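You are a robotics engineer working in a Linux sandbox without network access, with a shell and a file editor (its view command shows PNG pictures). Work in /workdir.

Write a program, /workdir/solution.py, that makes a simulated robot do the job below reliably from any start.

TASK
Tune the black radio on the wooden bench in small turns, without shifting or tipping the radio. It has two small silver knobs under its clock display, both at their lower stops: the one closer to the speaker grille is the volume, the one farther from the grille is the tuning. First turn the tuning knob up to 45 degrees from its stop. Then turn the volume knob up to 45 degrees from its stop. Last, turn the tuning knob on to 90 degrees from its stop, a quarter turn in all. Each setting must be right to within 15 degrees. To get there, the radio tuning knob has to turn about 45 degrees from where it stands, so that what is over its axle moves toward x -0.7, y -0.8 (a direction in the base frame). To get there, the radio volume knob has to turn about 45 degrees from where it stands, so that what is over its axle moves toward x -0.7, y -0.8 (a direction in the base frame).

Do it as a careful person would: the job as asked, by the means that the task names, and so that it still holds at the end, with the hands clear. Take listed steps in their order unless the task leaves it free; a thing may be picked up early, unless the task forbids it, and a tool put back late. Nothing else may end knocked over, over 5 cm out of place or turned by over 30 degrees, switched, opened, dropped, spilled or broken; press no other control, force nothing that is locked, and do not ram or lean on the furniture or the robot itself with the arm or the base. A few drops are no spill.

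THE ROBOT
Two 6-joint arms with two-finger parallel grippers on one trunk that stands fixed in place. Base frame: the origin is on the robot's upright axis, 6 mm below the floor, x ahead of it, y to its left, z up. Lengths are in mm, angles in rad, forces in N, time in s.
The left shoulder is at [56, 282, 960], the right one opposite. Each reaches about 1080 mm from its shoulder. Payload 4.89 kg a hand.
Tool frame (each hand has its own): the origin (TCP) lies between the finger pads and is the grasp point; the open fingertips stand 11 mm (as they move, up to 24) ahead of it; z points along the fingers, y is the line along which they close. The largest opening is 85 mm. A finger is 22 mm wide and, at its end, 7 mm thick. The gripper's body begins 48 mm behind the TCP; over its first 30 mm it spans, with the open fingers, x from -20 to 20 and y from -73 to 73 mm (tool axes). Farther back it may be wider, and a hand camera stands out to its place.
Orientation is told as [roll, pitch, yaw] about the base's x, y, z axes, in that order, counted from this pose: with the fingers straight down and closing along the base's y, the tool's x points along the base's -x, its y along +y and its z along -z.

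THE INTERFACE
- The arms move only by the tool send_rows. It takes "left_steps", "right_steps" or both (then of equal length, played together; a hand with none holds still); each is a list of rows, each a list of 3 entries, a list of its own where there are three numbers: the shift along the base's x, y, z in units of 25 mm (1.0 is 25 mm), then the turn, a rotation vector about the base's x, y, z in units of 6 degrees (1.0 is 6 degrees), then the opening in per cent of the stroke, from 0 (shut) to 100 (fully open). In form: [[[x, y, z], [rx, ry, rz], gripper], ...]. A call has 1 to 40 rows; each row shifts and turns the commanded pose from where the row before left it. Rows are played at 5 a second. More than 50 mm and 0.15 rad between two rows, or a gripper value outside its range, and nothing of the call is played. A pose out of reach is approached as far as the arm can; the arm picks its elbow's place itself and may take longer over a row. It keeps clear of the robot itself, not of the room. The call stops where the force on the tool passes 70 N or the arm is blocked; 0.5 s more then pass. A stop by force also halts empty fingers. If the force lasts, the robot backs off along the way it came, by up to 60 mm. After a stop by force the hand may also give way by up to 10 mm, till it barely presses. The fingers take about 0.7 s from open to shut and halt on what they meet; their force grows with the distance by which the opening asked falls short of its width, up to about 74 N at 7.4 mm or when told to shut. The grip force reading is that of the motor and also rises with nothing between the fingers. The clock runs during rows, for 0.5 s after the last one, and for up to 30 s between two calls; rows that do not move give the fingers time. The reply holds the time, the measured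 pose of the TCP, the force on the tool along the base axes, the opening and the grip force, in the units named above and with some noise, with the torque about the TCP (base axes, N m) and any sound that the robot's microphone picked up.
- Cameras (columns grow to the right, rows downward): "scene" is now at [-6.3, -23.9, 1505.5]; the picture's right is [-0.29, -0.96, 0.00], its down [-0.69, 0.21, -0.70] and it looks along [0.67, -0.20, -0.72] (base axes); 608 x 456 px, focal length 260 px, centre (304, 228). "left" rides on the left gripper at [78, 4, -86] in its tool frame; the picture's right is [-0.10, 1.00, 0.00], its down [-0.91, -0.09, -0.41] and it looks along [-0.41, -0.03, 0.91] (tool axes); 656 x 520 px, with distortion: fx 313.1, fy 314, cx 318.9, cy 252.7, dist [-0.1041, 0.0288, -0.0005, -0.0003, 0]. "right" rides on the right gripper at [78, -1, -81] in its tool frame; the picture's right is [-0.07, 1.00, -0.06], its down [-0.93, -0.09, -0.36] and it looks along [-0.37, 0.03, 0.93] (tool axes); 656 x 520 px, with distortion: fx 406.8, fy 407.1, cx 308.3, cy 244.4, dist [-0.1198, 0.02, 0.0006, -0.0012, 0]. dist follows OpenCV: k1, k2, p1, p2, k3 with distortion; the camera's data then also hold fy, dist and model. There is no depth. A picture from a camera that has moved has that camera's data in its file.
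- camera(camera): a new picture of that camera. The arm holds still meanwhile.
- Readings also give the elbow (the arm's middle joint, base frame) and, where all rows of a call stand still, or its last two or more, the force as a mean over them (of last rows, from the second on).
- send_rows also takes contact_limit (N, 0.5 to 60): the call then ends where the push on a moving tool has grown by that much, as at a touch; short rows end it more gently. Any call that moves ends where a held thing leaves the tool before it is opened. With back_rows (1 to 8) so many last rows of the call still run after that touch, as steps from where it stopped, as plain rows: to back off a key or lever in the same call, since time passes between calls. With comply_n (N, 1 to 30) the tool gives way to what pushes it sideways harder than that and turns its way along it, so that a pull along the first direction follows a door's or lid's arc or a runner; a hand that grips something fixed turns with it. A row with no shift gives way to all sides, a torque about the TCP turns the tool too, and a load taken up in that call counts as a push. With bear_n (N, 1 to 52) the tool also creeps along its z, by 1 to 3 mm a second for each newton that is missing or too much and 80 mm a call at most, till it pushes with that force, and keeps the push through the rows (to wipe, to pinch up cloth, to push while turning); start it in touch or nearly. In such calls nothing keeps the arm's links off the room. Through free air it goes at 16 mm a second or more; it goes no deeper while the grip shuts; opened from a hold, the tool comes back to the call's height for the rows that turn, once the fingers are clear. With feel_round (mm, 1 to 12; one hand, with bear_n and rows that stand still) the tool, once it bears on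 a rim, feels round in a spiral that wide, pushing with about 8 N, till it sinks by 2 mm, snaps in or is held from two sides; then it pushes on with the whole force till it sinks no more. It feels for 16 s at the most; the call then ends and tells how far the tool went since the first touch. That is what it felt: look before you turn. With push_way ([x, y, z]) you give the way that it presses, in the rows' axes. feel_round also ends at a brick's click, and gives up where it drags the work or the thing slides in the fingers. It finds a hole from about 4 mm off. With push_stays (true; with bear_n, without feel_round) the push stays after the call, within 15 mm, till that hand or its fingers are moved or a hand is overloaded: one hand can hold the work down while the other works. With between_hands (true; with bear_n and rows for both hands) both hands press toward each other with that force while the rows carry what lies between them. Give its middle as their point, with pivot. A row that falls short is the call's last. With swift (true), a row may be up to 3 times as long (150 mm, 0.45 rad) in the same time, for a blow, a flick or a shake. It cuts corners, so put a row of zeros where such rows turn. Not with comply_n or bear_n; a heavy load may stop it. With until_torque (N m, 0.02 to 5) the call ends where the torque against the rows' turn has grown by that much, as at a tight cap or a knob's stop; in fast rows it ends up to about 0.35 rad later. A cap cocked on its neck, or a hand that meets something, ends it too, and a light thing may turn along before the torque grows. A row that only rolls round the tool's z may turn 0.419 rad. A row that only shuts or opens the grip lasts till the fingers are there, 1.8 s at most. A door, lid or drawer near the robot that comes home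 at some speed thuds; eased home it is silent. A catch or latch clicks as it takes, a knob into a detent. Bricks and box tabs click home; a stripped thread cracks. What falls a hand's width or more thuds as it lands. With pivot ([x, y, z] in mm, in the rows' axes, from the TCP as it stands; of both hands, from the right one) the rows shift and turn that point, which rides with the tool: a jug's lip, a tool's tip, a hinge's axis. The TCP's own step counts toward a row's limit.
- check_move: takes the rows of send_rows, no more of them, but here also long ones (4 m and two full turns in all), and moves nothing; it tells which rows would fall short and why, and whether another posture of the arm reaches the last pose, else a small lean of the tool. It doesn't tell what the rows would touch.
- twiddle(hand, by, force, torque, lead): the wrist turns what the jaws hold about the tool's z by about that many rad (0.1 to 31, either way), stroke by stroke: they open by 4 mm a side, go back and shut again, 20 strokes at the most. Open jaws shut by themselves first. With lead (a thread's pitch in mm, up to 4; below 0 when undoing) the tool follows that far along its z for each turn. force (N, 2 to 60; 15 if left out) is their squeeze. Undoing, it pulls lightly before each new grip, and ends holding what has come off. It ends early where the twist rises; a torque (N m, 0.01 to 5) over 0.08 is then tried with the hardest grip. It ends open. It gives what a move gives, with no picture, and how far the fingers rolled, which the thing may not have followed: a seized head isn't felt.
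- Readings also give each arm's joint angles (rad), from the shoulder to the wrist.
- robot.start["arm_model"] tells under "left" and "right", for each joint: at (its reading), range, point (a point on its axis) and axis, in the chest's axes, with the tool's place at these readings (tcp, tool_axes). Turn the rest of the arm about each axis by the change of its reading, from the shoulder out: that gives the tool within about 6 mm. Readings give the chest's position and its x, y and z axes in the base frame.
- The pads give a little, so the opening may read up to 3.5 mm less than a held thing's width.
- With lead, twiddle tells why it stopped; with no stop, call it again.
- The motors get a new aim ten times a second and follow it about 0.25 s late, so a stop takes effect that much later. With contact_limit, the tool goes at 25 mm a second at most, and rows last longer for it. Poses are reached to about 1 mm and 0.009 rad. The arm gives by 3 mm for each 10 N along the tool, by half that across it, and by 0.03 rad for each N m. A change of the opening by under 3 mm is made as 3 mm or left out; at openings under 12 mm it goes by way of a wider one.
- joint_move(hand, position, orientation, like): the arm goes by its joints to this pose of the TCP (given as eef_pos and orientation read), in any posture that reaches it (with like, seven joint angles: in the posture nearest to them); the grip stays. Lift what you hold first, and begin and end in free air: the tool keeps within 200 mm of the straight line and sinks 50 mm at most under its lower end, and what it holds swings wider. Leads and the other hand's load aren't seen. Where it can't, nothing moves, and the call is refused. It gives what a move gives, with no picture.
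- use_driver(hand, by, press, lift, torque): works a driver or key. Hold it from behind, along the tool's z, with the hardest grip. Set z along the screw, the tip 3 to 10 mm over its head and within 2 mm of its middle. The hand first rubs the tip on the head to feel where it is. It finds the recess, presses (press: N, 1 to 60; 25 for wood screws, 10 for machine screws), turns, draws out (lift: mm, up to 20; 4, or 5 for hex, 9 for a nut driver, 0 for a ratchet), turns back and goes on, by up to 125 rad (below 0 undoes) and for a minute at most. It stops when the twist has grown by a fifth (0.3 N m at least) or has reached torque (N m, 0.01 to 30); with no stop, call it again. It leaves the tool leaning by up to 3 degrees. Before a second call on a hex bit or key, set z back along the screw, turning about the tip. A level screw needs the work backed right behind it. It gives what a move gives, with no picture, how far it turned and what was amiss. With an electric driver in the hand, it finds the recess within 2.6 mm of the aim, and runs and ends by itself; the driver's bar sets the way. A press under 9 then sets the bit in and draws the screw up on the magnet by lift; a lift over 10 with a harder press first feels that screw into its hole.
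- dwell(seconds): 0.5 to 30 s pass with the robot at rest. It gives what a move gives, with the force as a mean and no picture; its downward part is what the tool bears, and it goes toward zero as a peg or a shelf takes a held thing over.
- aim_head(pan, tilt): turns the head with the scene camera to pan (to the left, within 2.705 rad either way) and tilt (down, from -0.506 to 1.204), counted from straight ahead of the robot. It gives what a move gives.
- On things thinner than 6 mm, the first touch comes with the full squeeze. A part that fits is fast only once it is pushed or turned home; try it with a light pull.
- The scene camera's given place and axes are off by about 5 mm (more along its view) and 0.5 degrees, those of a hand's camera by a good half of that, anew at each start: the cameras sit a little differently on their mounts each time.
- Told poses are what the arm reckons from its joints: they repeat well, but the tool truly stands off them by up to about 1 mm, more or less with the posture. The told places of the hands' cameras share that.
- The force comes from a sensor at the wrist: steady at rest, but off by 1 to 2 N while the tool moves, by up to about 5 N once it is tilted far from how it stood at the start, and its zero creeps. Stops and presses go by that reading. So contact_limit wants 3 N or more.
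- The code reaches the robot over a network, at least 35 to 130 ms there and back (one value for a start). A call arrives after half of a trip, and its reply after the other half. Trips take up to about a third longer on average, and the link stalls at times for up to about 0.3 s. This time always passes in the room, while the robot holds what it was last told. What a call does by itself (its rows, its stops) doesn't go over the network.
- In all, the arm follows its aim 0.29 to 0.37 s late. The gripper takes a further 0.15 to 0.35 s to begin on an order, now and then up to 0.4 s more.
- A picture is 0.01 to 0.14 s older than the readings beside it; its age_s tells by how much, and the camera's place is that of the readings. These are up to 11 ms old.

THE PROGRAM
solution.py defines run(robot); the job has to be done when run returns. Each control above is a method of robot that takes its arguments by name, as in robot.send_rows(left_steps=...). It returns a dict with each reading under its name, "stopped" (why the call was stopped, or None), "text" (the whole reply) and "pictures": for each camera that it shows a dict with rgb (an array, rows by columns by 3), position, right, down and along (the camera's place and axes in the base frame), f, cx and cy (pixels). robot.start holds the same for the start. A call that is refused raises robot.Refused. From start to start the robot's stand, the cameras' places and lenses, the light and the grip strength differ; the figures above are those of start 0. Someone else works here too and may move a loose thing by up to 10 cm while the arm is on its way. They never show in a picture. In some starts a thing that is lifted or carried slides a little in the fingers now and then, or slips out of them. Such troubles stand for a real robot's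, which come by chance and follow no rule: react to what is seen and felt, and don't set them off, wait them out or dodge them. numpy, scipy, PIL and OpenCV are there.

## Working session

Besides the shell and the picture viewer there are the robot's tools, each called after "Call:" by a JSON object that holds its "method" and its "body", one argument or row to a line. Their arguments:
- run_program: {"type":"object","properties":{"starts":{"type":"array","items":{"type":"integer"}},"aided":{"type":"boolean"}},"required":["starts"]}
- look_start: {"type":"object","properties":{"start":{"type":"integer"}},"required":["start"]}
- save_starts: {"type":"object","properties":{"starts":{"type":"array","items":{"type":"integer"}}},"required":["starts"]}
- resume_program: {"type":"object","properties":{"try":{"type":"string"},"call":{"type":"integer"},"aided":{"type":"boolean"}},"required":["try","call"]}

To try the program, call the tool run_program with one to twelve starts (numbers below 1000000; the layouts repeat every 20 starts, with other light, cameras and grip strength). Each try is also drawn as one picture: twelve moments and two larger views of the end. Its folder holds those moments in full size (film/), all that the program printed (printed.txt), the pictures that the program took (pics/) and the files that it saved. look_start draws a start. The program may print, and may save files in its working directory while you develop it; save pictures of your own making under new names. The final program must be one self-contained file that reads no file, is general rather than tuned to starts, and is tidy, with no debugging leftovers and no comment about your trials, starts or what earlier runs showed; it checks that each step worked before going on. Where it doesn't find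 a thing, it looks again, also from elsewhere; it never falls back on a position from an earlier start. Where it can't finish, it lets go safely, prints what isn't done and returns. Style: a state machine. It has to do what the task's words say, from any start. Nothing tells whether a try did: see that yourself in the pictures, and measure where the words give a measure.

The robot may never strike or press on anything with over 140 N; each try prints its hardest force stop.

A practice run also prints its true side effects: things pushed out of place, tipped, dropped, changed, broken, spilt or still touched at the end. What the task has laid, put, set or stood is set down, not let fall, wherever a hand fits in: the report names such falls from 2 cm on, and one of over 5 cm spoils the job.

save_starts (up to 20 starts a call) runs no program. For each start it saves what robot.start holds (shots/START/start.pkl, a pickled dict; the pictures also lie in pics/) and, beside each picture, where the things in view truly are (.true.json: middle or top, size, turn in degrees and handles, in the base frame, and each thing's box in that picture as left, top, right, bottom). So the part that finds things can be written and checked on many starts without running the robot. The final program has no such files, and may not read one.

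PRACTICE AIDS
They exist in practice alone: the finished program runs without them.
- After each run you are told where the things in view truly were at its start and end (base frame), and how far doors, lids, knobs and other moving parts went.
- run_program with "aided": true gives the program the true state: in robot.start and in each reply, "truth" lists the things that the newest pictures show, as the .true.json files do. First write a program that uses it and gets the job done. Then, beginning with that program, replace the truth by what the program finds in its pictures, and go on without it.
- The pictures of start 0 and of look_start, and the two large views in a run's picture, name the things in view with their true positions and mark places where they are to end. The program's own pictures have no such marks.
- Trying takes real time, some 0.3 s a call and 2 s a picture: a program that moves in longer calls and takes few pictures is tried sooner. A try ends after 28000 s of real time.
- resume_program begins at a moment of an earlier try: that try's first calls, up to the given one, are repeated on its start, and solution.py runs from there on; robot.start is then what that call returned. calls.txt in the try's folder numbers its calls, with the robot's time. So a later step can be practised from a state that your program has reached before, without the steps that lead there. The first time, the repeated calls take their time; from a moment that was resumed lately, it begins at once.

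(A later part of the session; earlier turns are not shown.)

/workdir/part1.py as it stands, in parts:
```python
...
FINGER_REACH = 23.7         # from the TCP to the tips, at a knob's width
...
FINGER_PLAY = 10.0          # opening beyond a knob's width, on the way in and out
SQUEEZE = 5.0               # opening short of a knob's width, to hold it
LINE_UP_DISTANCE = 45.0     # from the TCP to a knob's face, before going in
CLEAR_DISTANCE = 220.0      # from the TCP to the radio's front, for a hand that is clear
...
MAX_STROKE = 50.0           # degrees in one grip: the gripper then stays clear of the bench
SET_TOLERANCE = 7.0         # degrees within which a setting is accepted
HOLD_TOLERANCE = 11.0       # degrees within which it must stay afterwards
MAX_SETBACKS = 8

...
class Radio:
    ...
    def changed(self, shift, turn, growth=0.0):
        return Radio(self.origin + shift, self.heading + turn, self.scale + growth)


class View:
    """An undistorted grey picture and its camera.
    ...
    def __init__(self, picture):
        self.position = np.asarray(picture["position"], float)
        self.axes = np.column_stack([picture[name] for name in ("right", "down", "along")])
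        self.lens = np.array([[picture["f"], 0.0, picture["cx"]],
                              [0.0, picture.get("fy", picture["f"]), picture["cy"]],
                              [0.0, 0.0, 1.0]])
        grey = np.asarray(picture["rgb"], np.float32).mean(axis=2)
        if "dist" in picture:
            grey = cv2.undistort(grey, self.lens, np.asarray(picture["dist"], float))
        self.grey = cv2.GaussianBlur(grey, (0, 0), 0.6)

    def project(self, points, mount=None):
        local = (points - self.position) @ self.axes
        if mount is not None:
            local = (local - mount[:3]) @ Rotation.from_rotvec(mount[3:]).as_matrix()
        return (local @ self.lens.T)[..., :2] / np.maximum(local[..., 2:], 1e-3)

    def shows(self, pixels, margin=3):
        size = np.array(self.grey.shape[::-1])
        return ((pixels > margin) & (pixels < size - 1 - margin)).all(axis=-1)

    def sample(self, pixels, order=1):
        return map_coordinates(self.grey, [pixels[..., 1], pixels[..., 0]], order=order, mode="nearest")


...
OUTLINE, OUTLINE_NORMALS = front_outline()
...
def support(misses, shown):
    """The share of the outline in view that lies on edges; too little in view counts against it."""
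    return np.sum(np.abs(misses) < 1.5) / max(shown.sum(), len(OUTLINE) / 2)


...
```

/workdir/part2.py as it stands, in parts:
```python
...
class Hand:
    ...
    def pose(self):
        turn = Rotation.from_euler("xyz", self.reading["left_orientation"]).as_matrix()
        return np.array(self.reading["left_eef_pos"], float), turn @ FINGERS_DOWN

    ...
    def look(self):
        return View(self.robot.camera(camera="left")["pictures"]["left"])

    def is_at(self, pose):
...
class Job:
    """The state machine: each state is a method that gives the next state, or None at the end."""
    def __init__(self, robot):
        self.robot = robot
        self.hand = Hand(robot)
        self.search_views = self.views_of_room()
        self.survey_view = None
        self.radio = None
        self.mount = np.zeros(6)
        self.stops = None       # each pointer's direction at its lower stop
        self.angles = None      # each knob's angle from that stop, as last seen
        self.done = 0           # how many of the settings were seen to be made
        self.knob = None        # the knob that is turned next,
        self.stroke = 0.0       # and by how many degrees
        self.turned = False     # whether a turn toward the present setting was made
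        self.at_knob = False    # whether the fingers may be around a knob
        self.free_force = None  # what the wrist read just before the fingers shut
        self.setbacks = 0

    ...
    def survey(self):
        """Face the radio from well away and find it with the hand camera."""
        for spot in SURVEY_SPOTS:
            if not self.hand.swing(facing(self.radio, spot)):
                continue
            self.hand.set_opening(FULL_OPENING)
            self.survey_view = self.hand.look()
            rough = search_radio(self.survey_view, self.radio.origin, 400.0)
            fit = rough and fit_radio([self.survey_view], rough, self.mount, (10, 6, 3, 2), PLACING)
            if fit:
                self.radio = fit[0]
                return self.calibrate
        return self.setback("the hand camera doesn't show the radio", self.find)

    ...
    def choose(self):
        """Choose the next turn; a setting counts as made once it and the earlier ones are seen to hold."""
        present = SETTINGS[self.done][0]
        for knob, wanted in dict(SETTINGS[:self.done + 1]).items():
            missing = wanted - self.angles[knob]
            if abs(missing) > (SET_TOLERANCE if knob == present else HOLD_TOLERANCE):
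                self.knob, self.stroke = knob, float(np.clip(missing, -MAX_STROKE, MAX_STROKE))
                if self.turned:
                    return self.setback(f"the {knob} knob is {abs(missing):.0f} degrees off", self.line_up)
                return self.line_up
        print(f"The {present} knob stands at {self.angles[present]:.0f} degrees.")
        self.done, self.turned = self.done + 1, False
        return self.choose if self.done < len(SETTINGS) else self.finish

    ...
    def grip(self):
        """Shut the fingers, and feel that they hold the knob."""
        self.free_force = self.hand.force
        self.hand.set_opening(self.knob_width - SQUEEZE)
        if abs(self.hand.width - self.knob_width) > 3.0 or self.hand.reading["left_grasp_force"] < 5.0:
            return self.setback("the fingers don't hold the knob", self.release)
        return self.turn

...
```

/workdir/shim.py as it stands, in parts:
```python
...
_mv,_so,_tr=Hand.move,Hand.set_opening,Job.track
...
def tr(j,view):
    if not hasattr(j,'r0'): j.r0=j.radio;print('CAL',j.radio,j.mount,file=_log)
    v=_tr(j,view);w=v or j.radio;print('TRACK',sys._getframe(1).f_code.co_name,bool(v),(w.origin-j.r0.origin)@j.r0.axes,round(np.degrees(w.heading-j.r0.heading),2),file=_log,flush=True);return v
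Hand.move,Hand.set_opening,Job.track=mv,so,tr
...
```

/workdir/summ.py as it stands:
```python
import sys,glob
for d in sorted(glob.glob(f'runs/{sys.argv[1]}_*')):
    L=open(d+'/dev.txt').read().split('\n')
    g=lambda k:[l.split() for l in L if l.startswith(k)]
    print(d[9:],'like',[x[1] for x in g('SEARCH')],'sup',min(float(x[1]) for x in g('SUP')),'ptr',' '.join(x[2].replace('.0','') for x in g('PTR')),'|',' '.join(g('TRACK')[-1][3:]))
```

Call:
{"method": "run_program", "body": {
  "starts": [101,102,103,107,110,111,116,117]
}}

```text
start 101: the program ran to its end; ended at 104 s after 58 calls; force stops 0; side effects: none; picture: runs/009_start101/film.png
truly, at the start (base frame, mm): radio tuning knob middle [813.0, -64.0, 935.0], turned to 0.0 degrees (shut 0.0, open 270.0); radio volume knob middle [845.0, -30.0, 935.0], turned to 0.0 degrees (shut 0.0, open 270.0); zinc spray can middle [653.0, -212.0, 976.0], turned 113.0 degrees; rust ease can middle [778.0, -231.0, 976.0], turned -6.0 degrees; paste brush middle [767.0, -427.0, 886.0], turned -132.0 degrees; radio middle [918.0, -28.0, 975.0], turned -133.0 degrees
truly, at the end (base frame, mm): radio tuning knob middle [813.0, -65.0, 935.0], turned to 90.0 degrees (shut 0.0, open 270.0); radio volume knob middle [845.0, -31.0, 935.0], turned to 44.6 degrees (shut 0.0, open 270.0); zinc spray can middle [653.0, -212.0, 976.0], turned 113.0 degrees; rust ease can middle [778.0, -231.0, 976.0], turned -6.0 degrees; radio middle [918.0, -28.0, 975.0], turned -133.0 degrees; paste brush middle [767.0, -427.0, 886.0], turned -132.0 degrees; carb clean can middle [1062.0, -44.0, 976.0], turned 152.0 degrees
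truly, parts that move: radio tuning knob turns from 0 (shut) to 270 (open) degrees: 0 at the start, 0 to 90 on the way, 90 at the end; radio volume knob turns from 0 (shut) to 270 (open) degrees: 0 at the start, 0 to 44.6 on the way, 44.6 at the end
The tuning knob stands at 48 degrees.
The volume knob stands at 46 degrees.
The tuning knob stands at 93 degrees.

start 102: the program ran to its end; ended at 101 s after 58 calls; force stops 0; side effects: none; picture: runs/009_start102/film.png
truly, at the start (base frame, mm): radio tuning knob middle [828.0, -51.0, 929.0], turned to 0.0 degrees (shut 0.0, open 270.0); radio volume knob middle [863.0, -19.0, 929.0], turned to 0.0 degrees (shut 0.0, open 270.0); contact can middle [727.0, -184.0, 966.0], turned -20.0 degrees; paste brush middle [780.0, -431.0, 879.0], turned 179.0 degrees; brake pad middle [957.0, -272.0, 881.0], turned 176.0 degrees; radio middle [936.0, -23.0, 969.0], turned -138.0 degrees; brake bench first drawer middle [562.0, -533.0, 752.0], slid to 43.5 (shut 0.0, open 568.0)
truly, at the end (base frame, mm): radio tuning knob middle [828.0, -49.0, 929.0], turned to 89.8 degrees (shut 0.0, open 270.0); radio volume knob middle [862.0, -18.0, 929.0], turned to 45.5 degrees (shut 0.0, open 270.0); contact can middle [727.0, -184.0, 966.0], turned -20.0 degrees; radio middle [935.0, -21.0, 969.0], turned -138.0 degrees; paste brush middle [780.0, -431.0, 879.0], turned 179.0 degrees; brake pad middle [957.0, -272.0, 881.0], turned 176.0 degrees; brake bench first drawer middle [562.0, -533.0, 752.0], slid to 43.5 (shut 0.0, open 568.0)
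truly, parts that move: radio tuning knob turns from 0 (shut) to 270 (open) degrees: 0 at the start, 0 to 89.8 on the way, 89.8 at the end; radio volume knob turns from 0 (shut) to 270 (open) degrees: 0 at the start, 0 to 45.5 on the way, 45.5 at the end; brake bench first drawer slides from 0 (shut) to 568 (open) mm: 43.5 at the start, 43.5 to 43.5 on the way, 43.5 at the end
The tuning knob stands at 49 degrees.
The volume knob stands at 48 degrees.
The tuning knob stands at 95 degrees.

start 103: the program ran to its end; ended at 101 s after 58 calls; force stops 0; side effects: none; picture: runs/009_start103/film.png
truly, at the start (base frame, mm): radio tuning knob middle [867.0, 10.0, 930.0], turned to 0.0 degrees (shut 0.0, open 270.0); radio volume knob middle [896.0, 47.0, 930.0], turned to 0.0 degrees (shut 0.0, open 270.0); paint can middle [839.0, -176.0, 994.0], turned 10.0 degrees
truly, at the end (base frame, mm): radio tuning knob middle [867.0, 10.0, 930.0], turned to 89.9 degrees (shut 0.0, open 270.0); radio volume knob middle [896.0, 46.0, 930.0], turned to 44.2 degrees (shut 0.0, open 270.0); radio middle [969.0, 55.0, 970.0], turned -129.0 degrees; paint can middle [839.0, -176.0, 994.0], turned 10.0 degrees
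truly, parts that move: radio tuning knob turns from 0 (shut) to 270 (open) degrees: 0 at the start, 0 to 89.9 on the way, 89.9 at the end; radio volume knob turns from 0 (shut) to 270 (open) degrees: 0 at the start, 0 to 44.2 on the way, 44.2 at the end
The tuning knob stands at 47 degrees.
The volume knob stands at 47 degrees.
The tuning knob stands at 93 degrees.

start 107: the program ran to its end; ended at 102 s after 58 calls; force stops 0; side effects: none; picture: runs/009_start107/film.png
truly, at the start (base frame, mm): radio tuning knob middle [829.0, 4.0, 928.0], turned to 0.0 degrees (shut 0.0, open 270.0); radio volume knob middle [860.0, 39.0, 928.0], turned to 0.0 degrees (shut 0.0, open 270.0); underseal tub middle [691.0, -241.0, 957.0], turned 4.0 degrees; rust off can middle [851.0, -143.0, 960.0], turned -96.0 degrees; radio middle [933.0, 44.0, 968.0], turned -132.0 degrees
truly, at the end (base frame, mm): radio tuning knob middle [828.0, 1.0, 928.0], turned to 89.8 degrees (shut 0.0, open 270.0); radio volume knob middle [859.0, 36.0, 928.0], turned to 44.8 degrees (shut 0.0, open 270.0); underseal tub middle [691.0, -241.0, 957.0], turned 4.0 degrees; radio middle [931.0, 42.0, 968.0], turned -131.0 degrees; rust off can middle [851.0, -143.0, 960.0], turned -96.0 degrees; paste brush middle [868.0, -292.0, 878.0], turned -83.0 degrees
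truly, parts that move: radio tuning knob turns from 0 (shut) to 270 (open) degrees: 0 at the start, 0 to 89.8 on the way, 89.8 at the end; radio volume knob turns from 0 (shut) to 270 (open) degrees: 0 at the start, 0 to 44.8 on the way, 44.8 at the end
The tuning knob stands at 47 degrees.
The volume knob stands at 48 degrees.
The tuning knob stands at 90 degrees.

start 110: the program ran to its end; ended at 98 s after 58 calls; force stops 0; side effects: none; picture: runs/009_start110/film.png
truly, at the start (base frame, mm): radio tuning knob middle [835.0, 52.0, 936.0], turned to 0.0 degrees (shut 0.0, open 270.0); radio volume knob middle [866.0, 88.0, 936.0], turned to 0.0 degrees (shut 0.0, open 270.0); brake fluid bottle middle [698.0, -99.0, 962.0], turned -172.0 degrees; paste brush middle [846.0, -331.0, 887.0], turned -169.0 degrees; radio middle [938.0, 94.0, 976.0], turned -130.0 degrees; brake pad middle [979.0, -123.0, 888.0], turned -108.0 degrees; chassis black can middle [1002.0, 0.0, 974.0], turned 141.0 degrees
truly, at the end (base frame, mm): radio tuning knob middle [835.0, 52.0, 936.0], turned to 89.3 degrees (shut 0.0, open 270.0); radio volume knob middle [865.0, 87.0, 936.0], turned to 44.7 degrees (shut 0.0, open 270.0); brake fluid bottle middle [698.0, -99.0, 962.0], turned -172.0 degrees; radio middle [938.0, 94.0, 976.0], turned -130.0 degrees; chassis black can middle [1002.0, 0.0, 974.0], turned 141.0 degrees; paste brush middle [846.0, -331.0, 887.0], turned -169.0 degrees; brake pad middle [979.0, -123.0, 888.0], turned -108.0 degrees
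truly, parts that move: radio tuning knob turns from 0 (shut) to 270 (open) degrees: 0 at the start, 0 to 89.3 on the way, 89.3 at the end; radio volume knob turns from 0 (shut) to 270 (open) degrees: 0 at the start, 0 to 44.7 on the way, 44.7 at the end
The tuning knob stands at 46 degrees.
The volume knob stands at 47 degrees.
The tuning knob stands at 91 degrees.

start 111: the program ran to its end; ended at 100 s after 58 calls; force stops 0; side effects: none; picture: runs/009_start111/film.png
truly, at the start (base frame, mm): radio tuning knob middle [809.0, -130.0, 931.0], turned to 0.0 degrees (shut 0.0, open 270.0); radio volume knob middle [844.0, -100.0, 931.0], turned to 0.0 degrees (shut 0.0, open 270.0); paste brush middle [790.0, -419.0, 881.0], turned -109.0 degrees
truly, at the end (base frame, mm): radio tuning knob middle [809.0, -131.0, 931.0], turned to 89.6 degrees (shut 0.0, open 270.0); radio volume knob middle [844.0, -100.0, 931.0], turned to 44.0 degrees (shut 0.0, open 270.0); radio middle [917.0, -105.0, 971.0], turned -139.0 degrees; paste brush middle [790.0, -419.0, 881.0], turned -109.0 degrees
truly, parts that move: radio tuning knob turns from 0 (shut) to 270 (open) degrees: 0 at the start, 0 to 89.6 on the way, 89.6 at the end; radio volume knob turns from 0 (shut) to 270 (open) degrees: 0 at the start, 0 to 44 on the way, 44 at the end
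The tuning knob stands at 46 degrees.
The volume knob stands at 46 degrees.
The tuning knob stands at 91 degrees.

start 116: the program ran to its end; ended at 104 s after 58 calls; force stops 0; side effects: none; picture: runs/009_start116/film.png
truly, at the start (base frame, mm): radio tuning knob middle [835.0, 49.0, 933.0], turned to 0.0 degrees (shut 0.0, open 270.0); radio volume knob middle [865.0, 85.0, 933.0], turned to 0.0 degrees (shut 0.0, open 270.0); oil filter box middle [814.0, -149.0, 932.0], turned -104.0 degrees
truly, at the end (base frame, mm): radio tuning knob middle [835.0, 49.0, 933.0], turned to 89.9 degrees (shut 0.0, open 270.0); radio volume knob middle [865.0, 84.0, 933.0], turned to 45.1 degrees (shut 0.0, open 270.0); rust off can middle [963.0, 272.0, 972.0], turned -145.0 degrees; radio middle [938.0, 91.0, 973.0], turned -130.0 degrees; oil filter box middle [814.0, -149.0, 932.0], turned -104.0 degrees; rust off can middle [959.0, -98.0, 972.0], turned -163.0 degrees
truly, parts that move: radio tuning knob turns from 0 (shut) to 270 (open) degrees: 0 at the start, 0 to 89.9 on the way, 89.9 at the end; radio volume knob turns from 0 (shut) to 270 (open) degrees: 0 at the start, 0 to 45.1 on the way, 45.1 at the end
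The tuning knob stands at 44 degrees.
The volume knob stands at 46 degrees.
The tuning knob stands at 95 degrees.

start 117: the program ran to its end; ended at 104 s after 58 calls; force stops 0; side effects: none; picture: runs/009_start117/film.png
truly, at the start (base frame, mm): radio tuning knob middle [827.0, -156.0, 929.0], turned to 0.0 degrees (shut 0.0, open 270.0); radio volume knob middle [863.0, -126.0, 929.0], turned to 0.0 degrees (shut 0.0, open 270.0); oil can middle [638.0, -366.0, 966.0], turned -98.0 degrees; paste brush middle [839.0, -455.0, 880.0], turned 168.0 degrees; paint tin middle [874.0, -361.0, 923.0], turned -59.0 degrees; paste tin lid middle [865.0, -713.0, 918.0], turned -156.0 degrees; brake disc middle [666.0, -774.0, 894.0], turned -140.0 degrees; copper paste tin middle [865.0, -713.0, 893.0], turned -156.0 degrees; radiator cap middle [979.0, -582.0, 888.0], turned -97.0 degrees; brake bench first drawer middle [571.0, -661.0, 752.0], slid to 0.0 (shut 0.0, open 568.0); brake pad middle [1016.0, -377.0, 881.0], turned -87.0 degrees; radio middle [936.0, -132.0, 969.0], turned -140.0 degrees
truly, at the end (base frame, mm): radio tuning knob middle [827.0, -156.0, 929.0], turned to 90.3 degrees (shut 0.0, open 270.0); radio volume knob middle [863.0, -126.0, 929.0], turned to 44.7 degrees (shut 0.0, open 270.0); oil can middle [638.0, -366.0, 966.0], turned -98.0 degrees; radio middle [936.0, -132.0, 969.0], turned -140.0 degrees; paste brush middle [839.0, -455.0, 880.0], turned 168.0 degrees; paint tin middle [874.0, -361.0, 923.0], turned -59.0 degrees; paste tin lid middle [865.0, -713.0, 918.0], turned -156.0 degrees; brake disc middle [666.0, -774.0, 894.0], turned -140.0 degrees; copper paste tin middle [865.0, -713.0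, 893.0], turned -156.0 degrees; radiator cap middle [979.0, -582.0, 888.0], turned -97.0 degrees; brake bench first drawer middle [571.0, -661.0, 752.0], slid to 0.0 (shut 0.0, open 568.0); brake pad middle [1016.0, -377.0, 881.0], turned -87.0 degrees
truly, parts that move: radio tuning knob turns from 0 (shut) to 270 (open) degrees: 0 at the start, 0 to 90.3 on the way, 90.3 at the end; radio volume knob turns from 0 (shut) to 270 (open) degrees: 0 at the start, 0 to 44.7 on the way, 44.7 at the end; brake bench first drawer slides from 0 (shut) to 568 (open) mm: 0 at the start, 0 to 0 on the way, 0 at the end
The tuning knob stands at 48 degrees.
The volume knob stands at 47 degrees.
The tuning knob stands at 94 degrees.
```

```bash
cd /workdir; python3 summ.py 009
```

```text
start101 like ['0.72', '0.81'] sup 0.71 ptr -1 -3 -1 -2 -1 45 -1 46 45 45 46 45 46 90 46 91 | [ 0.5 -0. -0.1] 0.14
start102 like ['0.71', '0.79'] sup 0.61 ptr -1 -2 -2 -2 -2 47 -2 47 46 46 47 46 47 92 47 94 | [-1. -0. 1.8] -0.24
start103 like ['0.69', '0.8'] sup 0.65 ptr -1 -1 -2 -1 -2 46 -1 46 46 46 45 46 45 92 45 92 | [ 0.2 -0. -0.8] 0.17
start107 like ['0.75', '0.8'] sup 0.72 ptr -2 0 -1 0 -1 47 -1 47 47 48 45 45 45 90 46 90 | [ 2.4 0. -1.3] 0.83
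start110 like ['0.72', '0.8'] sup 0.65 ptr -1 -1 0 0 -1 45 0 46 46 45 47 46 46 91 46 90 | [-0. -0. 0.] 0.13
start111 like ['0.73', '0.8'] sup 0.65 ptr -2 -2 -1 -1 0 45 -2 43 44 45 45 44 45 90 45 89 | [ 0.1 -0. 0.3] 0.01
start116 like ['0.71', '0.81'] sup 0.69 ptr 0 -2 -1 -1 0 43 -1 42 46 42 46 43 46 93 47 94 | [ 0.3 -0. 0. ] 0.16
start117 like ['0.73', '0.81'] sup 0.67 ptr -1 -2 -3 -3 -1 45 -2 45 45 46 45 45 45 91 45 91 | [-0.2 -0. -0.6] 0.1
```

```bash
cd /workdir; for s in 102 107; do grep -E "^(CAL|SUP|TRACK)" runs/009_start$s/dev.txt | tr '\n' ' ' | sed 's/TRACK//g;s/True//g'; echo; grep -E "^  (reach|open2|turn)" runs/009_start$s/dev.txt | head -10; done
```

```text
SUP 1.0 SUP 1.0 SUP 0.95 SUP 1.0 SUP 0.95 SUP 0.93 SUP 1.0 SUP 0.95 SUP 0.93 SUP 1.0 SUP 1.0 SUP 0.95 SUP 0.93 SUP 1.0 SUP 1.0 CAL Radio(origin=array([841.1, -30.1, 929.4]), heading=np.float64(-0.8339228758023267), scale=np.float64(0.9986593692094718)) [-2.8 -0.3 -1.7 -0.   0.   0. ] SUP 1.0  inspect  [-0.  -0.  -0.1] 0.01 SUP 0.99  inspect  [ 0.1 -0.   0. ] -0.03 SUP 0.92  line_up  [ 0.2 -0.  -0.1] 0.01 SUP 0.89  reach  [ 0.4 -0.   0.2] 0.02 SUP 0.99  inspect  [ 0.  -0.   0.2] 0.02 SUP 0.99  inspect  [-0.  -0.   0.5] -0.07 SUP 0.87  line_up  [ 0.4 -0.   0.1] -0.0 SUP 0.61  reach  [ 0.2 -0.   0.9] -0.02 SUP 0.99  inspect  [-0.9 -0.   1.2] -0.2 SUP 1.0  inspect  [-0.8 -0.   1.3] -0.27 SUP 0.96  line_up  [-0.8 -0.   0.9] -0.26 SUP 0.88  reach  [-0.4 -0.   1.3] -0.13 SUP 0.97  inspect  [-1.1 -0.   2.3] -0.36 SUP 1.0  inspect  [-1.  -0.   1.8] -0.24 
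  reach t 33.0 err [-0.5  0.3  0.1] [-0.3 -0.9 -7.1] F [ 2.6 -1.   1. ] T [ -5.6 -43.4  -8.9] w 37.2 0.1 
  open22.5 t 35.0 err [-0.4  0.3 -0.1] [-0.2 -0.6 -5. ] F [ 2.7 -0.8  0.9] T [-34.  -40.2  -5.4] w 27.1 34.3 
  turn t 37.6 err [-0.3  0.3 -0.1] [-4.1 -3.9 -2.7] F [ 2.2  0.4 -1.3] T [-26.2 -30.3  -8.4] w 27.1 34.5 
  turn t 39.7 err [-0.3  0.2 -0.1] [-0.9  2.9 -0.2] F [ 2.1 -1.  -0.8] T [-99.4 -43.8 -10.1] w 27.1 34.6 
  turn t 41.8 err [-0.3  0.  -0.5] [-0.8 -0.8  0.1] F [ 1.3 -2.9  0.7] T [-33.6 -42.2 -11.1] w 27.1 34.7 
  reach t 57.2 err [ 0.3 -0.2  0.6] [1.1 1.8 1.3] F [ 2.3 -1.1  1.1] T [ -9.4 -37.  -12.8] w 37.6 0.0 
  open22.5 t 59.2 err [0.2 0.3 0.1] [-1.   0.5  0.9] F [ 2.4 -0.6  0.7] T [-64.4 -37.8 -11.2] w 27.1 34.1 
  turn t 61.3 err [ 0.3  0.6 -0. ] [ 2.9  1.4 -0.8] F [ 2.3  0.6 -1.2] T [ -6.9 -46.2  -9.1] w 27.1 34.6 
  turn t 63.4 err [ 0.2 -0.  -0.2] [-4.1  1.2 -4.7] F [ 2.1  0.1 -1.4] T [ 16.5 -20.9  -8.7] w 27.1 33.8 
  turn t 65.5 err [-0.1 -0.2 -0.5] [-2.9  0.8 -3. ] F [ 1.8 -0.7 -1.5] T [-64.6  -9.6  -7.4] w 27.1 34.2 
SUP 1.0 SUP 1.0 SUP 0.99 SUP 1.0 SUP 0.99 SUP 0.93 SUP 1.0 SUP 0.99 SUP 0.93 SUP 1.0 SUP 1.0 SUP 0.99 SUP 0.93 SUP 1.0 SUP 1.0 CAL Radio(origin=array([838.1,  24.7, 927.2]), heading=np.float64(-0.7229360928400426), scale=np.float64(1.0035273316397064)) [ 0.1 -2.1 -1.3 -0.  -0.   0. ] SUP 0.98  inspect  [-0.1  0.  -0.4] 0.08 SUP 1.0  inspect  [-0.3  0.  -0.3] 0.11 SUP 0.93  line_up  [-0.3  0.  -0.1] 0.06 SUP 0.8  reach  [-0.  -0.  -0.3] 0.1 SUP 1.0  inspect  [ 1.1 -0.  -0.3] 0.44 SUP 1.0  inspect  [ 1.2  0.  -0.8] 0.47 SUP 0.82  line_up  [ 1.4  0.  -0.4] 0.3 SUP 0.72  reach  [ 1.1  0.  -0.8] 0.47 SUP 0.99  inspect  [ 1.5  0.  -1. ] 0.65 SUP 1.0  inspect  [ 1.8  0.  -1. ] 0.62 SUP 0.89  line_up  [ 1.7  0.  -1.2] 0.58 SUP 0.87  reach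  [ 1.9  0.  -0.7] 0.76 SUP 0.98  inspect  [ 2.   0.  -1.5] 0.79 SUP 1.0  inspect  [ 2.4  0.  -1.3] 0.83 
  reach t 33.2 err [-0.1 -0.  -0.2] [-1.1 -2.   3.9] F [ 0.1 -5.5  4. ] T [-84.2 -13.4  -5.3] w 38.1 0.1 
  open22.6 t 35.5 err [-0.3 -0.4  0. ] [ 2.1 -0.6  0.7] F [ 0.3 -6.4  2.8] T [-116.   -15.2   -5.3] w 27.3 35.7 
  turn t 37.6 err [-0.4 -0.3 -0.1] [ 3.9  1.5 -3.1] F [-0.8 -5.1  4. ] T [-118.3   -5.5   -7.1] w 27.3 35.8 
  turn t 39.7 err [-0.4 -0.2 -0.1] [ 1.6 -0.1  1.6] F [-2.6 -4.3  4.4] T [-110.7   25.    -7. ] w 27.3 35.4 
  turn t 41.8 err [-0.2 -0.1 -0. ] [ 3.1 -0.3 -2.6] F [-4.3 -5.   2.4] T [-21.3  48.1  -6.7] w 27.3 35.8 
  reach t 57.4 err [-0.2 -0.1 -0.1] [-2.8  1.  -4.5] F [-0.  -5.1  4.1] T [-77.3 -17.1  -5.4] w 37.6 0.0 
  open22.6 t 59.6 err [ 0.  -0.4 -0.3] [ 3.2 -5.   1.9] F [ 0.1 -5.5  4. ] T [-61.3  -8.7  -6.4] w 27.3 31.7 
  turn t 61.8 err [-0.3 -0.4 -0.4] [2.  1.9 3. ] F [-1.2 -5.7  4.4] T [-52.   12.2  -6.4] w 27.3 31.8 
  turn t 63.9 err [-0.1 -0.3 -0.1] [ 2.  -2.5  1.8] F [-2.4 -6.7  2.2] T [-82.3  18.2  -6.8] w 27.3 31.1 
  turn t 66.0 err [-0.1  0.  -0.1] [ 0.6 -4.3  0.3] F [-4.5 -5.1  2.4] T [-77.   49.6  -3.8] w 27.3 31.3 
```

```bash
cd /workdir; python3 - <<'E'
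s=open('part1.py').read()
s=s.replace('''        self.grey = cv2.GaussianBlur(grey, (0, 0), 0.6)
''','''        self.grey = cv2.GaussianBlur(grey, (0, 0), 0.6)
        self.usable = np.zeros(grey.shape, np.uint8)
        self.usable[4:-4, 4:-4] = 1
''')
i=s.index("    def shows(");j=s.index("    def sample(")
s=s[:i]+'''    def hide(self, corners):
        """Leave out what lies behind the convex body with these corners."""
        cv2.fillConvexPoly(self.usable, cv2.convexHull(self.project(corners).astype(np.int32)), 0)

    def shows(self, pixels):
        return map_coordinates(self.usable, [pixels[..., 1], pixels[..., 0]], order=0) > 0

'''+s[j:]
s=s.replace("len(OUTLINE) / 2)","len(OUTLINE) / 3)").replace("SQUEEZE = 5.0","SQUEEZE = 3.0").replace("SET_TOLERANCE = 7.0","SET_TOLERANCE = 8.0")
open('part1.py','w').write(s)
s=open('part2.py').read()
s=s.replace('''        return View(self.robot.camera(camera="left")["pictures"]["left"])
''','''        """A view of the hand camera, without what the fingers hide."""
        view = View(self.robot.camera(camera="left")["pictures"]["left"])
        position, axes = self.pose
        profile = ((0.0, FINGER_REACH), (8.0, FINGER_REACH), (0.0, -40.0), (25.0, -40.0))  # from the pad, ahead
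        for side in (-1, 1):
            finger = [(x, side * (self.width / 2 + y), z) for x in (-11.0, 11.0) for y, z in profile]
            view.hide(position + np.array(finger) @ axes.T)
        return view
''')
open('part2.py','w').write(s)
s=open('shim.py').read()
s=s.replace("v=_tr(j,view);","j.n=getattr(j,'n',0)+1;cv2.imwrite('mask%02d.jpg'%j.n,np.dstack([view.grey,view.grey,view.grey+80*(1-view.usable)]).clip(0,255).astype(np.uint8));v=_tr(j,view);")
open('shim.py','w').write(s)
E
cat part1.py part2.py shim.py > solution.py
```

```text
(no output)
```

Call:
{"method": "run_program", "body": {
  "starts": [102,107,14,16]
}}

```text
start 102: the program ran to its end; ended at 100 s after 58 calls; force stops 0; side effects: none; picture: runs/010_start102/film.png
truly, at the start (base frame, mm): radio tuning knob middle [828.0, -51.0, 929.0], turned to 0.0 degrees (shut 0.0, open 270.0); radio volume knob middle [863.0, -19.0, 929.0], turned to 0.0 degrees (shut 0.0, open 270.0); contact can middle [727.0, -184.0, 966.0], turned -20.0 degrees; paste brush middle [780.0, -431.0, 879.0], turned 179.0 degrees; brake pad middle [957.0, -272.0, 881.0], turned 176.0 degrees; radio middle [936.0, -23.0, 969.0], turned -138.0 degrees; brake bench first drawer middle [562.0, -533.0, 752.0], slid to 43.5 (shut 0.0, open 568.0)
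truly, at the end (base frame, mm): radio tuning knob middle [828.0, -51.0, 929.0], turned to 90.2 degrees (shut 0.0, open 270.0); radio volume knob middle [863.0, -19.0, 929.0], turned to 46.6 degrees (shut 0.0, open 270.0); contact can middle [727.0, -184.0, 966.0], turned -20.0 degrees; radio middle [936.0, -23.0, 969.0], turned -138.0 degrees; paste brush middle [780.0, -431.0, 879.0], turned 179.0 degrees; brake pad middle [957.0, -272.0, 881.0], turned 176.0 degrees; brake bench first drawer middle [562.0, -533.0, 752.0], slid to 43.5 (shut 0.0, open 568.0)
truly, parts that move: radio tuning knob turns from 0 (shut) to 270 (open) degrees: 0 at the start, 0 to 90.2 on the way, 90.2 at the end; radio volume knob turns from 0 (shut) to 270 (open) degrees: 0 at the start, 0 to 46.6 on the way, 46.6 at the end; brake bench first drawer slides from 0 (shut) to 568 (open) mm: 43.5 at the start, 43.5 to 43.5 on the way, 43.5 at the end
The tuning knob stands at 48 degrees.
The volume knob stands at 48 degrees.
The tuning knob stands at 94 degrees.

start 107: the program ran to its end; ended at 104 s after 58 calls; force stops 0; side effects: none; picture: runs/010_start107/film.png
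truly, at the start (base frame, mm): radio tuning knob middle [829.0, 4.0, 928.0], turned to 0.0 degrees (shut 0.0, open 270.0); radio volume knob middle [860.0, 39.0, 928.0], turned to 0.0 degrees (shut 0.0, open 270.0); underseal tub middle [691.0, -241.0, 957.0], turned 4.0 degrees; rust off can middle [851.0, -143.0, 960.0], turned -96.0 degrees; radio middle [933.0, 44.0, 968.0], turned -132.0 degrees
truly, at the end (base frame, mm): radio tuning knob middle [828.0, 3.0, 928.0], turned to 90.0 degrees (shut 0.0, open 270.0); radio volume knob middle [859.0, 38.0, 928.0], turned to 44.5 degrees (shut 0.0, open 270.0); underseal tub middle [691.0, -241.0, 957.0], turned 4.0 degrees; radio middle [932.0, 43.0, 968.0], turned -131.0 degrees; rust off can middle [851.0, -143.0, 960.0], turned -96.0 degrees; paste brush middle [868.0, -292.0, 878.0], turned -83.0 degrees
truly, parts that move: radio tuning knob turns from 0 (shut) to 270 (open) degrees: 0 at the start, 0 to 90 on the way, 90 at the end; radio volume knob turns from 0 (shut) to 270 (open) degrees: 0 at the start, 0 to 44.5 on the way, 44.5 at the end
The tuning knob stands at 48 degrees.
The volume knob stands at 47 degrees.
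The tuning knob stands at 92 degrees.

start 14: the program ran to its end; ended at 117 s after 68 calls; force stops 0; side effects: none; picture: runs/010_start14/film.png
truly, at the start (base frame, mm): radio tuning knob middle [861.0, -59.0, 944.0], turned to 0.0 degrees (shut 0.0, open 270.0); radio volume knob middle [895.0, -27.0, 944.0], turned to 0.0 degrees (shut 0.0, open 270.0); bath fluid bottle middle [689.0, -220.0, 971.0], turned -59.0 degrees; paste brush middle [810.0, -359.0, 895.0], turned -95.0 degrees
truly, at the end (base frame, mm): radio tuning knob middle [860.0, -59.0, 944.0], turned to 90.2 degrees (shut 0.0, open 270.0); radio volume knob middle [894.0, -27.0, 944.0], turned to 44.5 degrees (shut 0.0, open 270.0); bath fluid bottle middle [689.0, -220.0, 971.0], turned -59.0 degrees; radio middle [967.0, -30.0, 985.0], turned -137.0 degrees; paste tin middle [1056.0, -128.0, 949.0], turned 127.0 degrees; paste brush middle [810.0, -359.0, 895.0], turned -95.0 degrees; primer can middle [937.0, -243.0, 989.0], turned 143.0 degrees
truly, parts that move: radio tuning knob turns from 0 (shut) to 270 (open) degrees: 0 at the start, 0 to 90.2 on the way, 90.2 at the end; radio volume knob turns from 0 (shut) to 270 (open) degrees: 0 at the start, 0 to 44.5 on the way, 44.5 at the end
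The tuning knob stands at 48 degrees.
The volume knob stands at 48 degrees.
Trying again: the fingers are off the knob's axis.
The tuning knob stands at 93 degrees.

start 16: the program ran to its end; ended at 104 s after 58 calls; force stops 0; side effects: none; picture: runs/010_start16/film.png
truly, at the start (base frame, mm): radio tuning knob middle [835.0, 49.0, 933.0], turned to 0.0 degrees (shut 0.0, open 270.0); radio volume knob middle [865.0, 85.0, 933.0], turned to 0.0 degrees (shut 0.0, open 270.0); oil filter box middle [814.0, -149.0, 932.0], turned -104.0 degrees; paste brush middle [827.0, -287.0, 884.0], turned -146.0 degrees; rust off can middle [963.0, 272.0, 972.0], turned -145.0 degrees; radio middle [938.0, 91.0, 973.0], turned -130.0 degrees; rust off can middle [959.0, -98.0, 972.0], turned -163.0 degrees
truly, at the end (base frame, mm): radio tuning knob middle [834.0, 49.0, 933.0], turned to 89.8 degrees (shut 0.0, open 270.0); radio volume knob middle [863.0, 85.0, 933.0], turned to 44.9 degrees (shut 0.0, open 270.0); rust off can middle [963.0, 272.0, 972.0], turned -145.0 degrees; radio middle [936.0, 92.0, 973.0], turned -130.0 degrees; oil filter box middle [814.0, -149.0, 932.0], turned -104.0 degrees; paste brush middle [827.0, -287.0, 884.0], turned -146.0 degrees; rust off can middle [959.0, -98.0, 972.0], turned -163.0 degrees
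truly, parts that move: radio tuning knob turns from 0 (shut) to 270 (open) degrees: 0 at the start, 0 to 89.8 on the way, 89.8 at the end; radio volume knob turns from 0 (shut) to 270 (open) degrees: 0 at the start, 0 to 44.9 on the way, 44.9 at the end
The tuning knob stands at 48 degrees.
The volume knob stands at 48 degrees.
The tuning knob stands at 92 degrees.
```

```bash
cd /workdir; python3 summ.py 010; grep -h open2 runs/010*/dev.txt | sed 's/.* w //' | tr '\n' ';'; python3 -c "
from PIL import Image
im=Image.new('RGB',(1312,520))
for i,(s,n) in enumerate([(s,n) for s in (102,14) for n in (1,4,7,8)]): im.paste(Image.open(f'runs/010_start{s}/mask{n:02d}.jpg').resize((328,260)),(328*(i%4),260*(i//4)))
im.save('pics/e.png')"
```

```text
start102 like ['0.71', '0.79'] sup 0.78 ptr 0 -2 -1 -2 -2 46 -2 46 48 47 48 47 48 92 48 92 | [-0.4 -0. -0.3] 0.01
start107 like ['0.75', '0.8'] sup 0.76 ptr 0 -1 -1 -2 1 47 -1 45 47 47 46 45 47 91 46 91 | [ 0.9 -0. 0.2] 0.19
start14 like ['0.74', '0.8'] sup 0.81 ptr -2 -2 -2 -2 -1 45 -1 47 46 46 46 47 46 46 46 48 45 91 45 91 | [ 0.9 -0. 0.9] 0.25
start16 like ['0.73', '0.76'] sup 0.83 ptr 2 1 -1 -1 1 49 0 47 50 49 47 47 48 91 48 92 | [ 0.9 -0. 1.3] 0.53
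27.1 16.7 ;27.1 17.5 ;27.1 16.2 ;27.3 16.4 ;27.3 16.0 ;27.3 15.9 ;27.3 16.7 ;27.3 16.9 ;26.7 16.6 ;27.2 34.3 ;27.2 34.4 ;27.2 33.9 ;
```

View /workdir/pics/e.png

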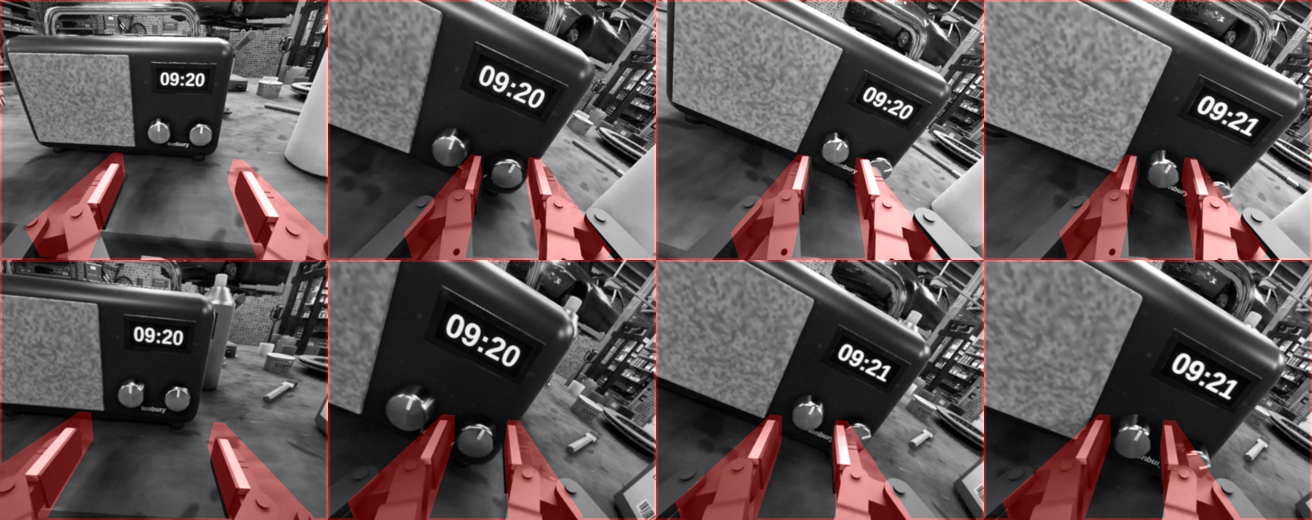

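```bash
cd /workdir; python3 - <<'E'
s=open('part2.py').read()
s=s.replace("        self.at_knob = False    #","        self.squeeze = SQUEEZE\n        self.at_knob = False    #")
s=s.replace("self.knob_width - SQUEEZE)","self.knob_width - self.squeeze)")
s=s.replace('''                if self.turned:
''','''                if self.turned:
                    self.squeeze = FIRM_SQUEEZE
''')
s=s.replace('''< 5.0:
''','''< MIN_GRIP_FORCE:
            self.squeeze = FIRM_SQUEEZE
''')
open('part2.py','w').write(s)
s=open('part1.py').read()
s=s.replace("LINE_UP_DISTANCE = 45.0","FIRM_SQUEEZE = 6.0          # the same, once a grip has proved too light\nMIN_GRIP_FORCE = 5.0        # N\nLINE_UP_DISTANCE = 45.0").replace("MAX_SETBACKS = 8","MAX_SETBACKS = 12")
open('part1.py','w').write(s)
E
cat > faults.py <<'E'
def run(robot):
    global MAX_SETBACKS,read_pointer,search_radio
    x=robot.start['left_eef_pos'][0];j=Job(robot)
    def once(name,n,f):
        o=getattr(j,name);c=[0]
        def w():
            c[0]+=1
            if c[0]==n: print('FAULT in',name);f()
            return o()
        setattr(j,name,w)
    def off(*d):
        def f(): j.radio=j.radio.changed(j.radio.axes@np.array(d[:3],float),d[3])
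        return f
    if abs(x-533.3)<.5:
        o=search_radio;search_radio=lambda v,*a:(print('scene would give',o(v,*a)) if v.grey.shape[0]==456 else o(v,*a))
    elif abs(x-516.1)<.5:
        once('calibrate',1,off(-60,0,40,.1));once('inspect',1,off(-30,0,0,0));once('line_up',1,off(-47,0,0,0));once('line_up',3,off(3.5,0,0,0));once('reach',3,off(0,0,15,0))
    elif abs(x-525.6)<.5:
        def f(): j.stroke/=2
        once('turn',1,f)
        def g(): j.stroke*=1.25
        once('turn',3,g)
    else:
        MAX_SETBACKS=1
        def f():
            global read_pointer
            read_pointer=lambda *a:None
        once('turn',2,f)
    j.run()
E
cat part1.py part2.py shim.py faults.py > solution.py
```

```text
(no output)
```

Call:
{"method": "run_program", "body": {
  "starts": [4,6,8,9],
  "aided": true
}}

```text
start 4: the program ran to its end; ended at 122 s after 70 calls; force stops 0; side effects: none; picture: runs/011_start4/film.png
truly, at the start (base frame, mm): radio tuning knob middle [841.0, -5.0, 930.0], turned to 0.0 degrees (shut 0.0, open 270.0); radio volume knob middle [874.0, 28.0, 930.0], turned to 0.0 degrees (shut 0.0, open 270.0); silicone can middle [777.0, -160.0, 965.0], turned -47.0 degrees; paste brush middle [837.0, -269.0, 880.0], turned -113.0 degrees
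truly, at the end (base frame, mm): radio tuning knob middle [841.0, -5.0, 930.0], turned to 90.3 degrees (shut 0.0, open 270.0); radio volume knob middle [874.0, 28.0, 930.0], turned to 44.3 degrees (shut 0.0, open 270.0); radio middle [947.0, 29.0, 970.0], turned -135.0 degrees; silicone can middle [777.0, -160.0, 965.0], turned -47.0 degrees; chassis black can middle [1061.0, -16.0, 965.0], turned -172.0 degrees; paint tin middle [966.0, -131.0, 924.0], turned 173.0 degrees
truly, parts that move: radio tuning knob turns from 0 (shut) to 270 (open) degrees: 0 at the start, 0 to 90.3 on the way, 90.3 at the end; radio volume knob turns from 0 (shut) to 270 (open) degrees: 0 at the start, 0 to 44.3 on the way, 44.3 at the end
scene would give Radio(origin=array([885.8,  23.9, 909.4]), heading=np.float64(-0.7705356345978378), scale=1.0)
scene would give Radio(origin=array([886.7,  22. , 906.7]), heading=np.float64(-0.7640385997624515), scale=1.0)
scene would give Radio(origin=array([871.3,  17.5, 914. ]), heading=np.float64(-0.7727326170435362), scale=1.0)
scene would give Radio(origin=array([871.7,  23.6, 919.8]), heading=np.float64(-0.7850028535540403), scale=1.0)
The tuning knob stands at 48 degrees.
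The volume knob stands at 46 degrees.
The tuning knob stands at 94 degrees.

start 6: the program ran to its end; ended at 203 s after 120 calls; force stops 0; side effects: none; picture: runs/011_start6/film.png
truly, at the start (base frame, mm): radio tuning knob middle [810.0, -81.0, 937.0], turned to 0.0 degrees (shut 0.0, open 270.0); radio volume knob middle [844.0, -48.0, 937.0], turned to 0.0 degrees (shut 0.0, open 270.0); rust ease can middle [759.0, -240.0, 975.0], turned -119.0 degrees; paste brush middle [802.0, -376.0, 888.0], turned -101.0 degrees
truly, at the end (base frame, mm): radio tuning knob middle [810.0, -81.0, 937.0], turned to 90.2 degrees (shut 0.0, open 270.0); radio volume knob middle [844.0, -49.0, 937.0], turned to 43.8 degrees (shut 0.0, open 270.0); radio middle [917.0, -49.0, 977.0], turned -136.0 degrees; rust ease can middle [759.0, -240.0, 975.0], turned -119.0 degrees; paint can middle [925.0, -203.0, 975.0], turned -120.0 degrees; paste brush middle [802.0, -376.0, 888.0], turned -101.0 degrees
truly, parts that move: radio tuning knob turns from 0 (shut) to 270 (open) degrees: 0 at the start, 0 to 90.2 on the way, 90.2 at the end; radio volume knob turns from 0 (shut) to 270 (open) degrees: 0 at the start, 0 to 43.8 on the way, 43.8 at the end
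FAULT in calibrate
Trying again: the views of the radio don't agree.
FAULT in inspect
Trying again: the radio isn't where it was.
FAULT in line_up
Trying again: the radio isn't where it was.
The tuning knob stands at 48 degrees.
FAULT in line_up
Trying again: the knob is a little off its place.
The volume knob stands at 46 degrees.
FAULT in reach
Trying again: the radio isn't where it was.
The tuning knob stands at 94 degrees.

start 8: the program ran to its end; ended at 148 s after 83 calls; force stops 0; side effects: none; picture: runs/011_start8/film.png
truly, at the start (base frame, mm): radio tuning knob middle [862.0, -39.0, 929.0], turned to 0.0 degrees (shut 0.0, open 270.0); radio volume knob middle [896.0, -7.0, 929.0], turned to 0.0 degrees (shut 0.0, open 270.0); contact can middle [817.0, -210.0, 963.0], turned 128.0 degrees; paste brush middle [829.0, -317.0, 880.0], turned -154.0 degrees
truly, at the end (base frame, mm): radio tuning knob middle [862.0, -39.0, 929.0], turned to 89.9 degrees (shut 0.0, open 270.0); radio volume knob middle [896.0, -6.0, 929.0], turned to 41.6 degrees (shut 0.0, open 270.0); radio middle [969.0, -8.0, 969.0], turned -137.0 degrees; contact can middle [817.0, -210.0, 963.0], turned 128.0 degrees; grease tin middle [1008.0, -148.0, 933.0], turned -22.0 degrees; paste brush middle [829.0, -317.0, 880.0], turned -154.0 degrees
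truly, parts that move: radio tuning knob turns from 0 (shut) to 270 (open) degrees: 0 at the start, 0 to 89.9 on the way, 89.9 at the end; radio volume knob turns from 0 (shut) to 270 (open) degrees: 0 at the start, 0 to 55.5 on the way, 41.6 at the end
FAULT in turn
Trying again: the tuning knob is 21 degrees off.
The tuning knob stands at 46 degrees.
FAULT in turn
Trying again: the volume knob is 14 degrees off.
The volume knob stands at 46 degrees.
The tuning knob stands at 93 degrees.

start 9: the program ran to its end; ended at 117 s after 68 calls; force stops 0; side effects: none; picture: runs/011_start9/film.png
truly, at the start (base frame, mm): radio tuning knob middle [802.0, -73.0, 936.0], turned to 0.0 degrees (shut 0.0, open 270.0); radio volume knob middle [835.0, -39.0, 936.0], turned to 0.0 degrees (shut 0.0, open 270.0); paste brush middle [772.0, -456.0, 887.0], turned -91.0 degrees; brake disc middle [675.0, -648.0, 902.0], turned -178.0 degrees; paste tin lid middle [908.0, -511.0, 925.0], turned 169.0 degrees; copper paste tin middle [908.0, -511.0, 901.0], turned 169.0 degrees; radio middle [908.0, -38.0, 977.0], turned -134.0 degrees
truly, at the end (base frame, mm): radio tuning knob middle [802.0, -73.0, 936.0], turned to 45.1 degrees (shut 0.0, open 270.0); radio volume knob middle [835.0, -40.0, 936.0], turned to 45.9 degrees (shut 0.0, open 270.0); radio middle [908.0, -38.0, 977.0], turned -134.0 degrees; paste brush middle [772.0, -456.0, 887.0], turned -91.0 degrees; brake disc middle [675.0, -648.0, 902.0], turned -178.0 degrees; paste tin lid middle [908.0, -511.0, 925.0], turned 169.0 degrees; copper paste tin middle [908.0, -511.0, 901.0], turned 169.0 degrees
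truly, parts that move: radio tuning knob turns from 0 (shut) to 270 (open) degrees: 0 at the start, 0 to 45.1 on the way, 45.1 at the end; radio volume knob turns from 0 (shut) to 270 (open) degrees: 0 at the start, 0 to 45.9 on the way, 45.9 at the end
The tuning knob stands at 47 degrees.
FAULT in turn
Trying again: the pointers can't be read.
Not done: volume knob to 45 degrees, tuning knob to 90 degrees (the pointers can't be read).
```

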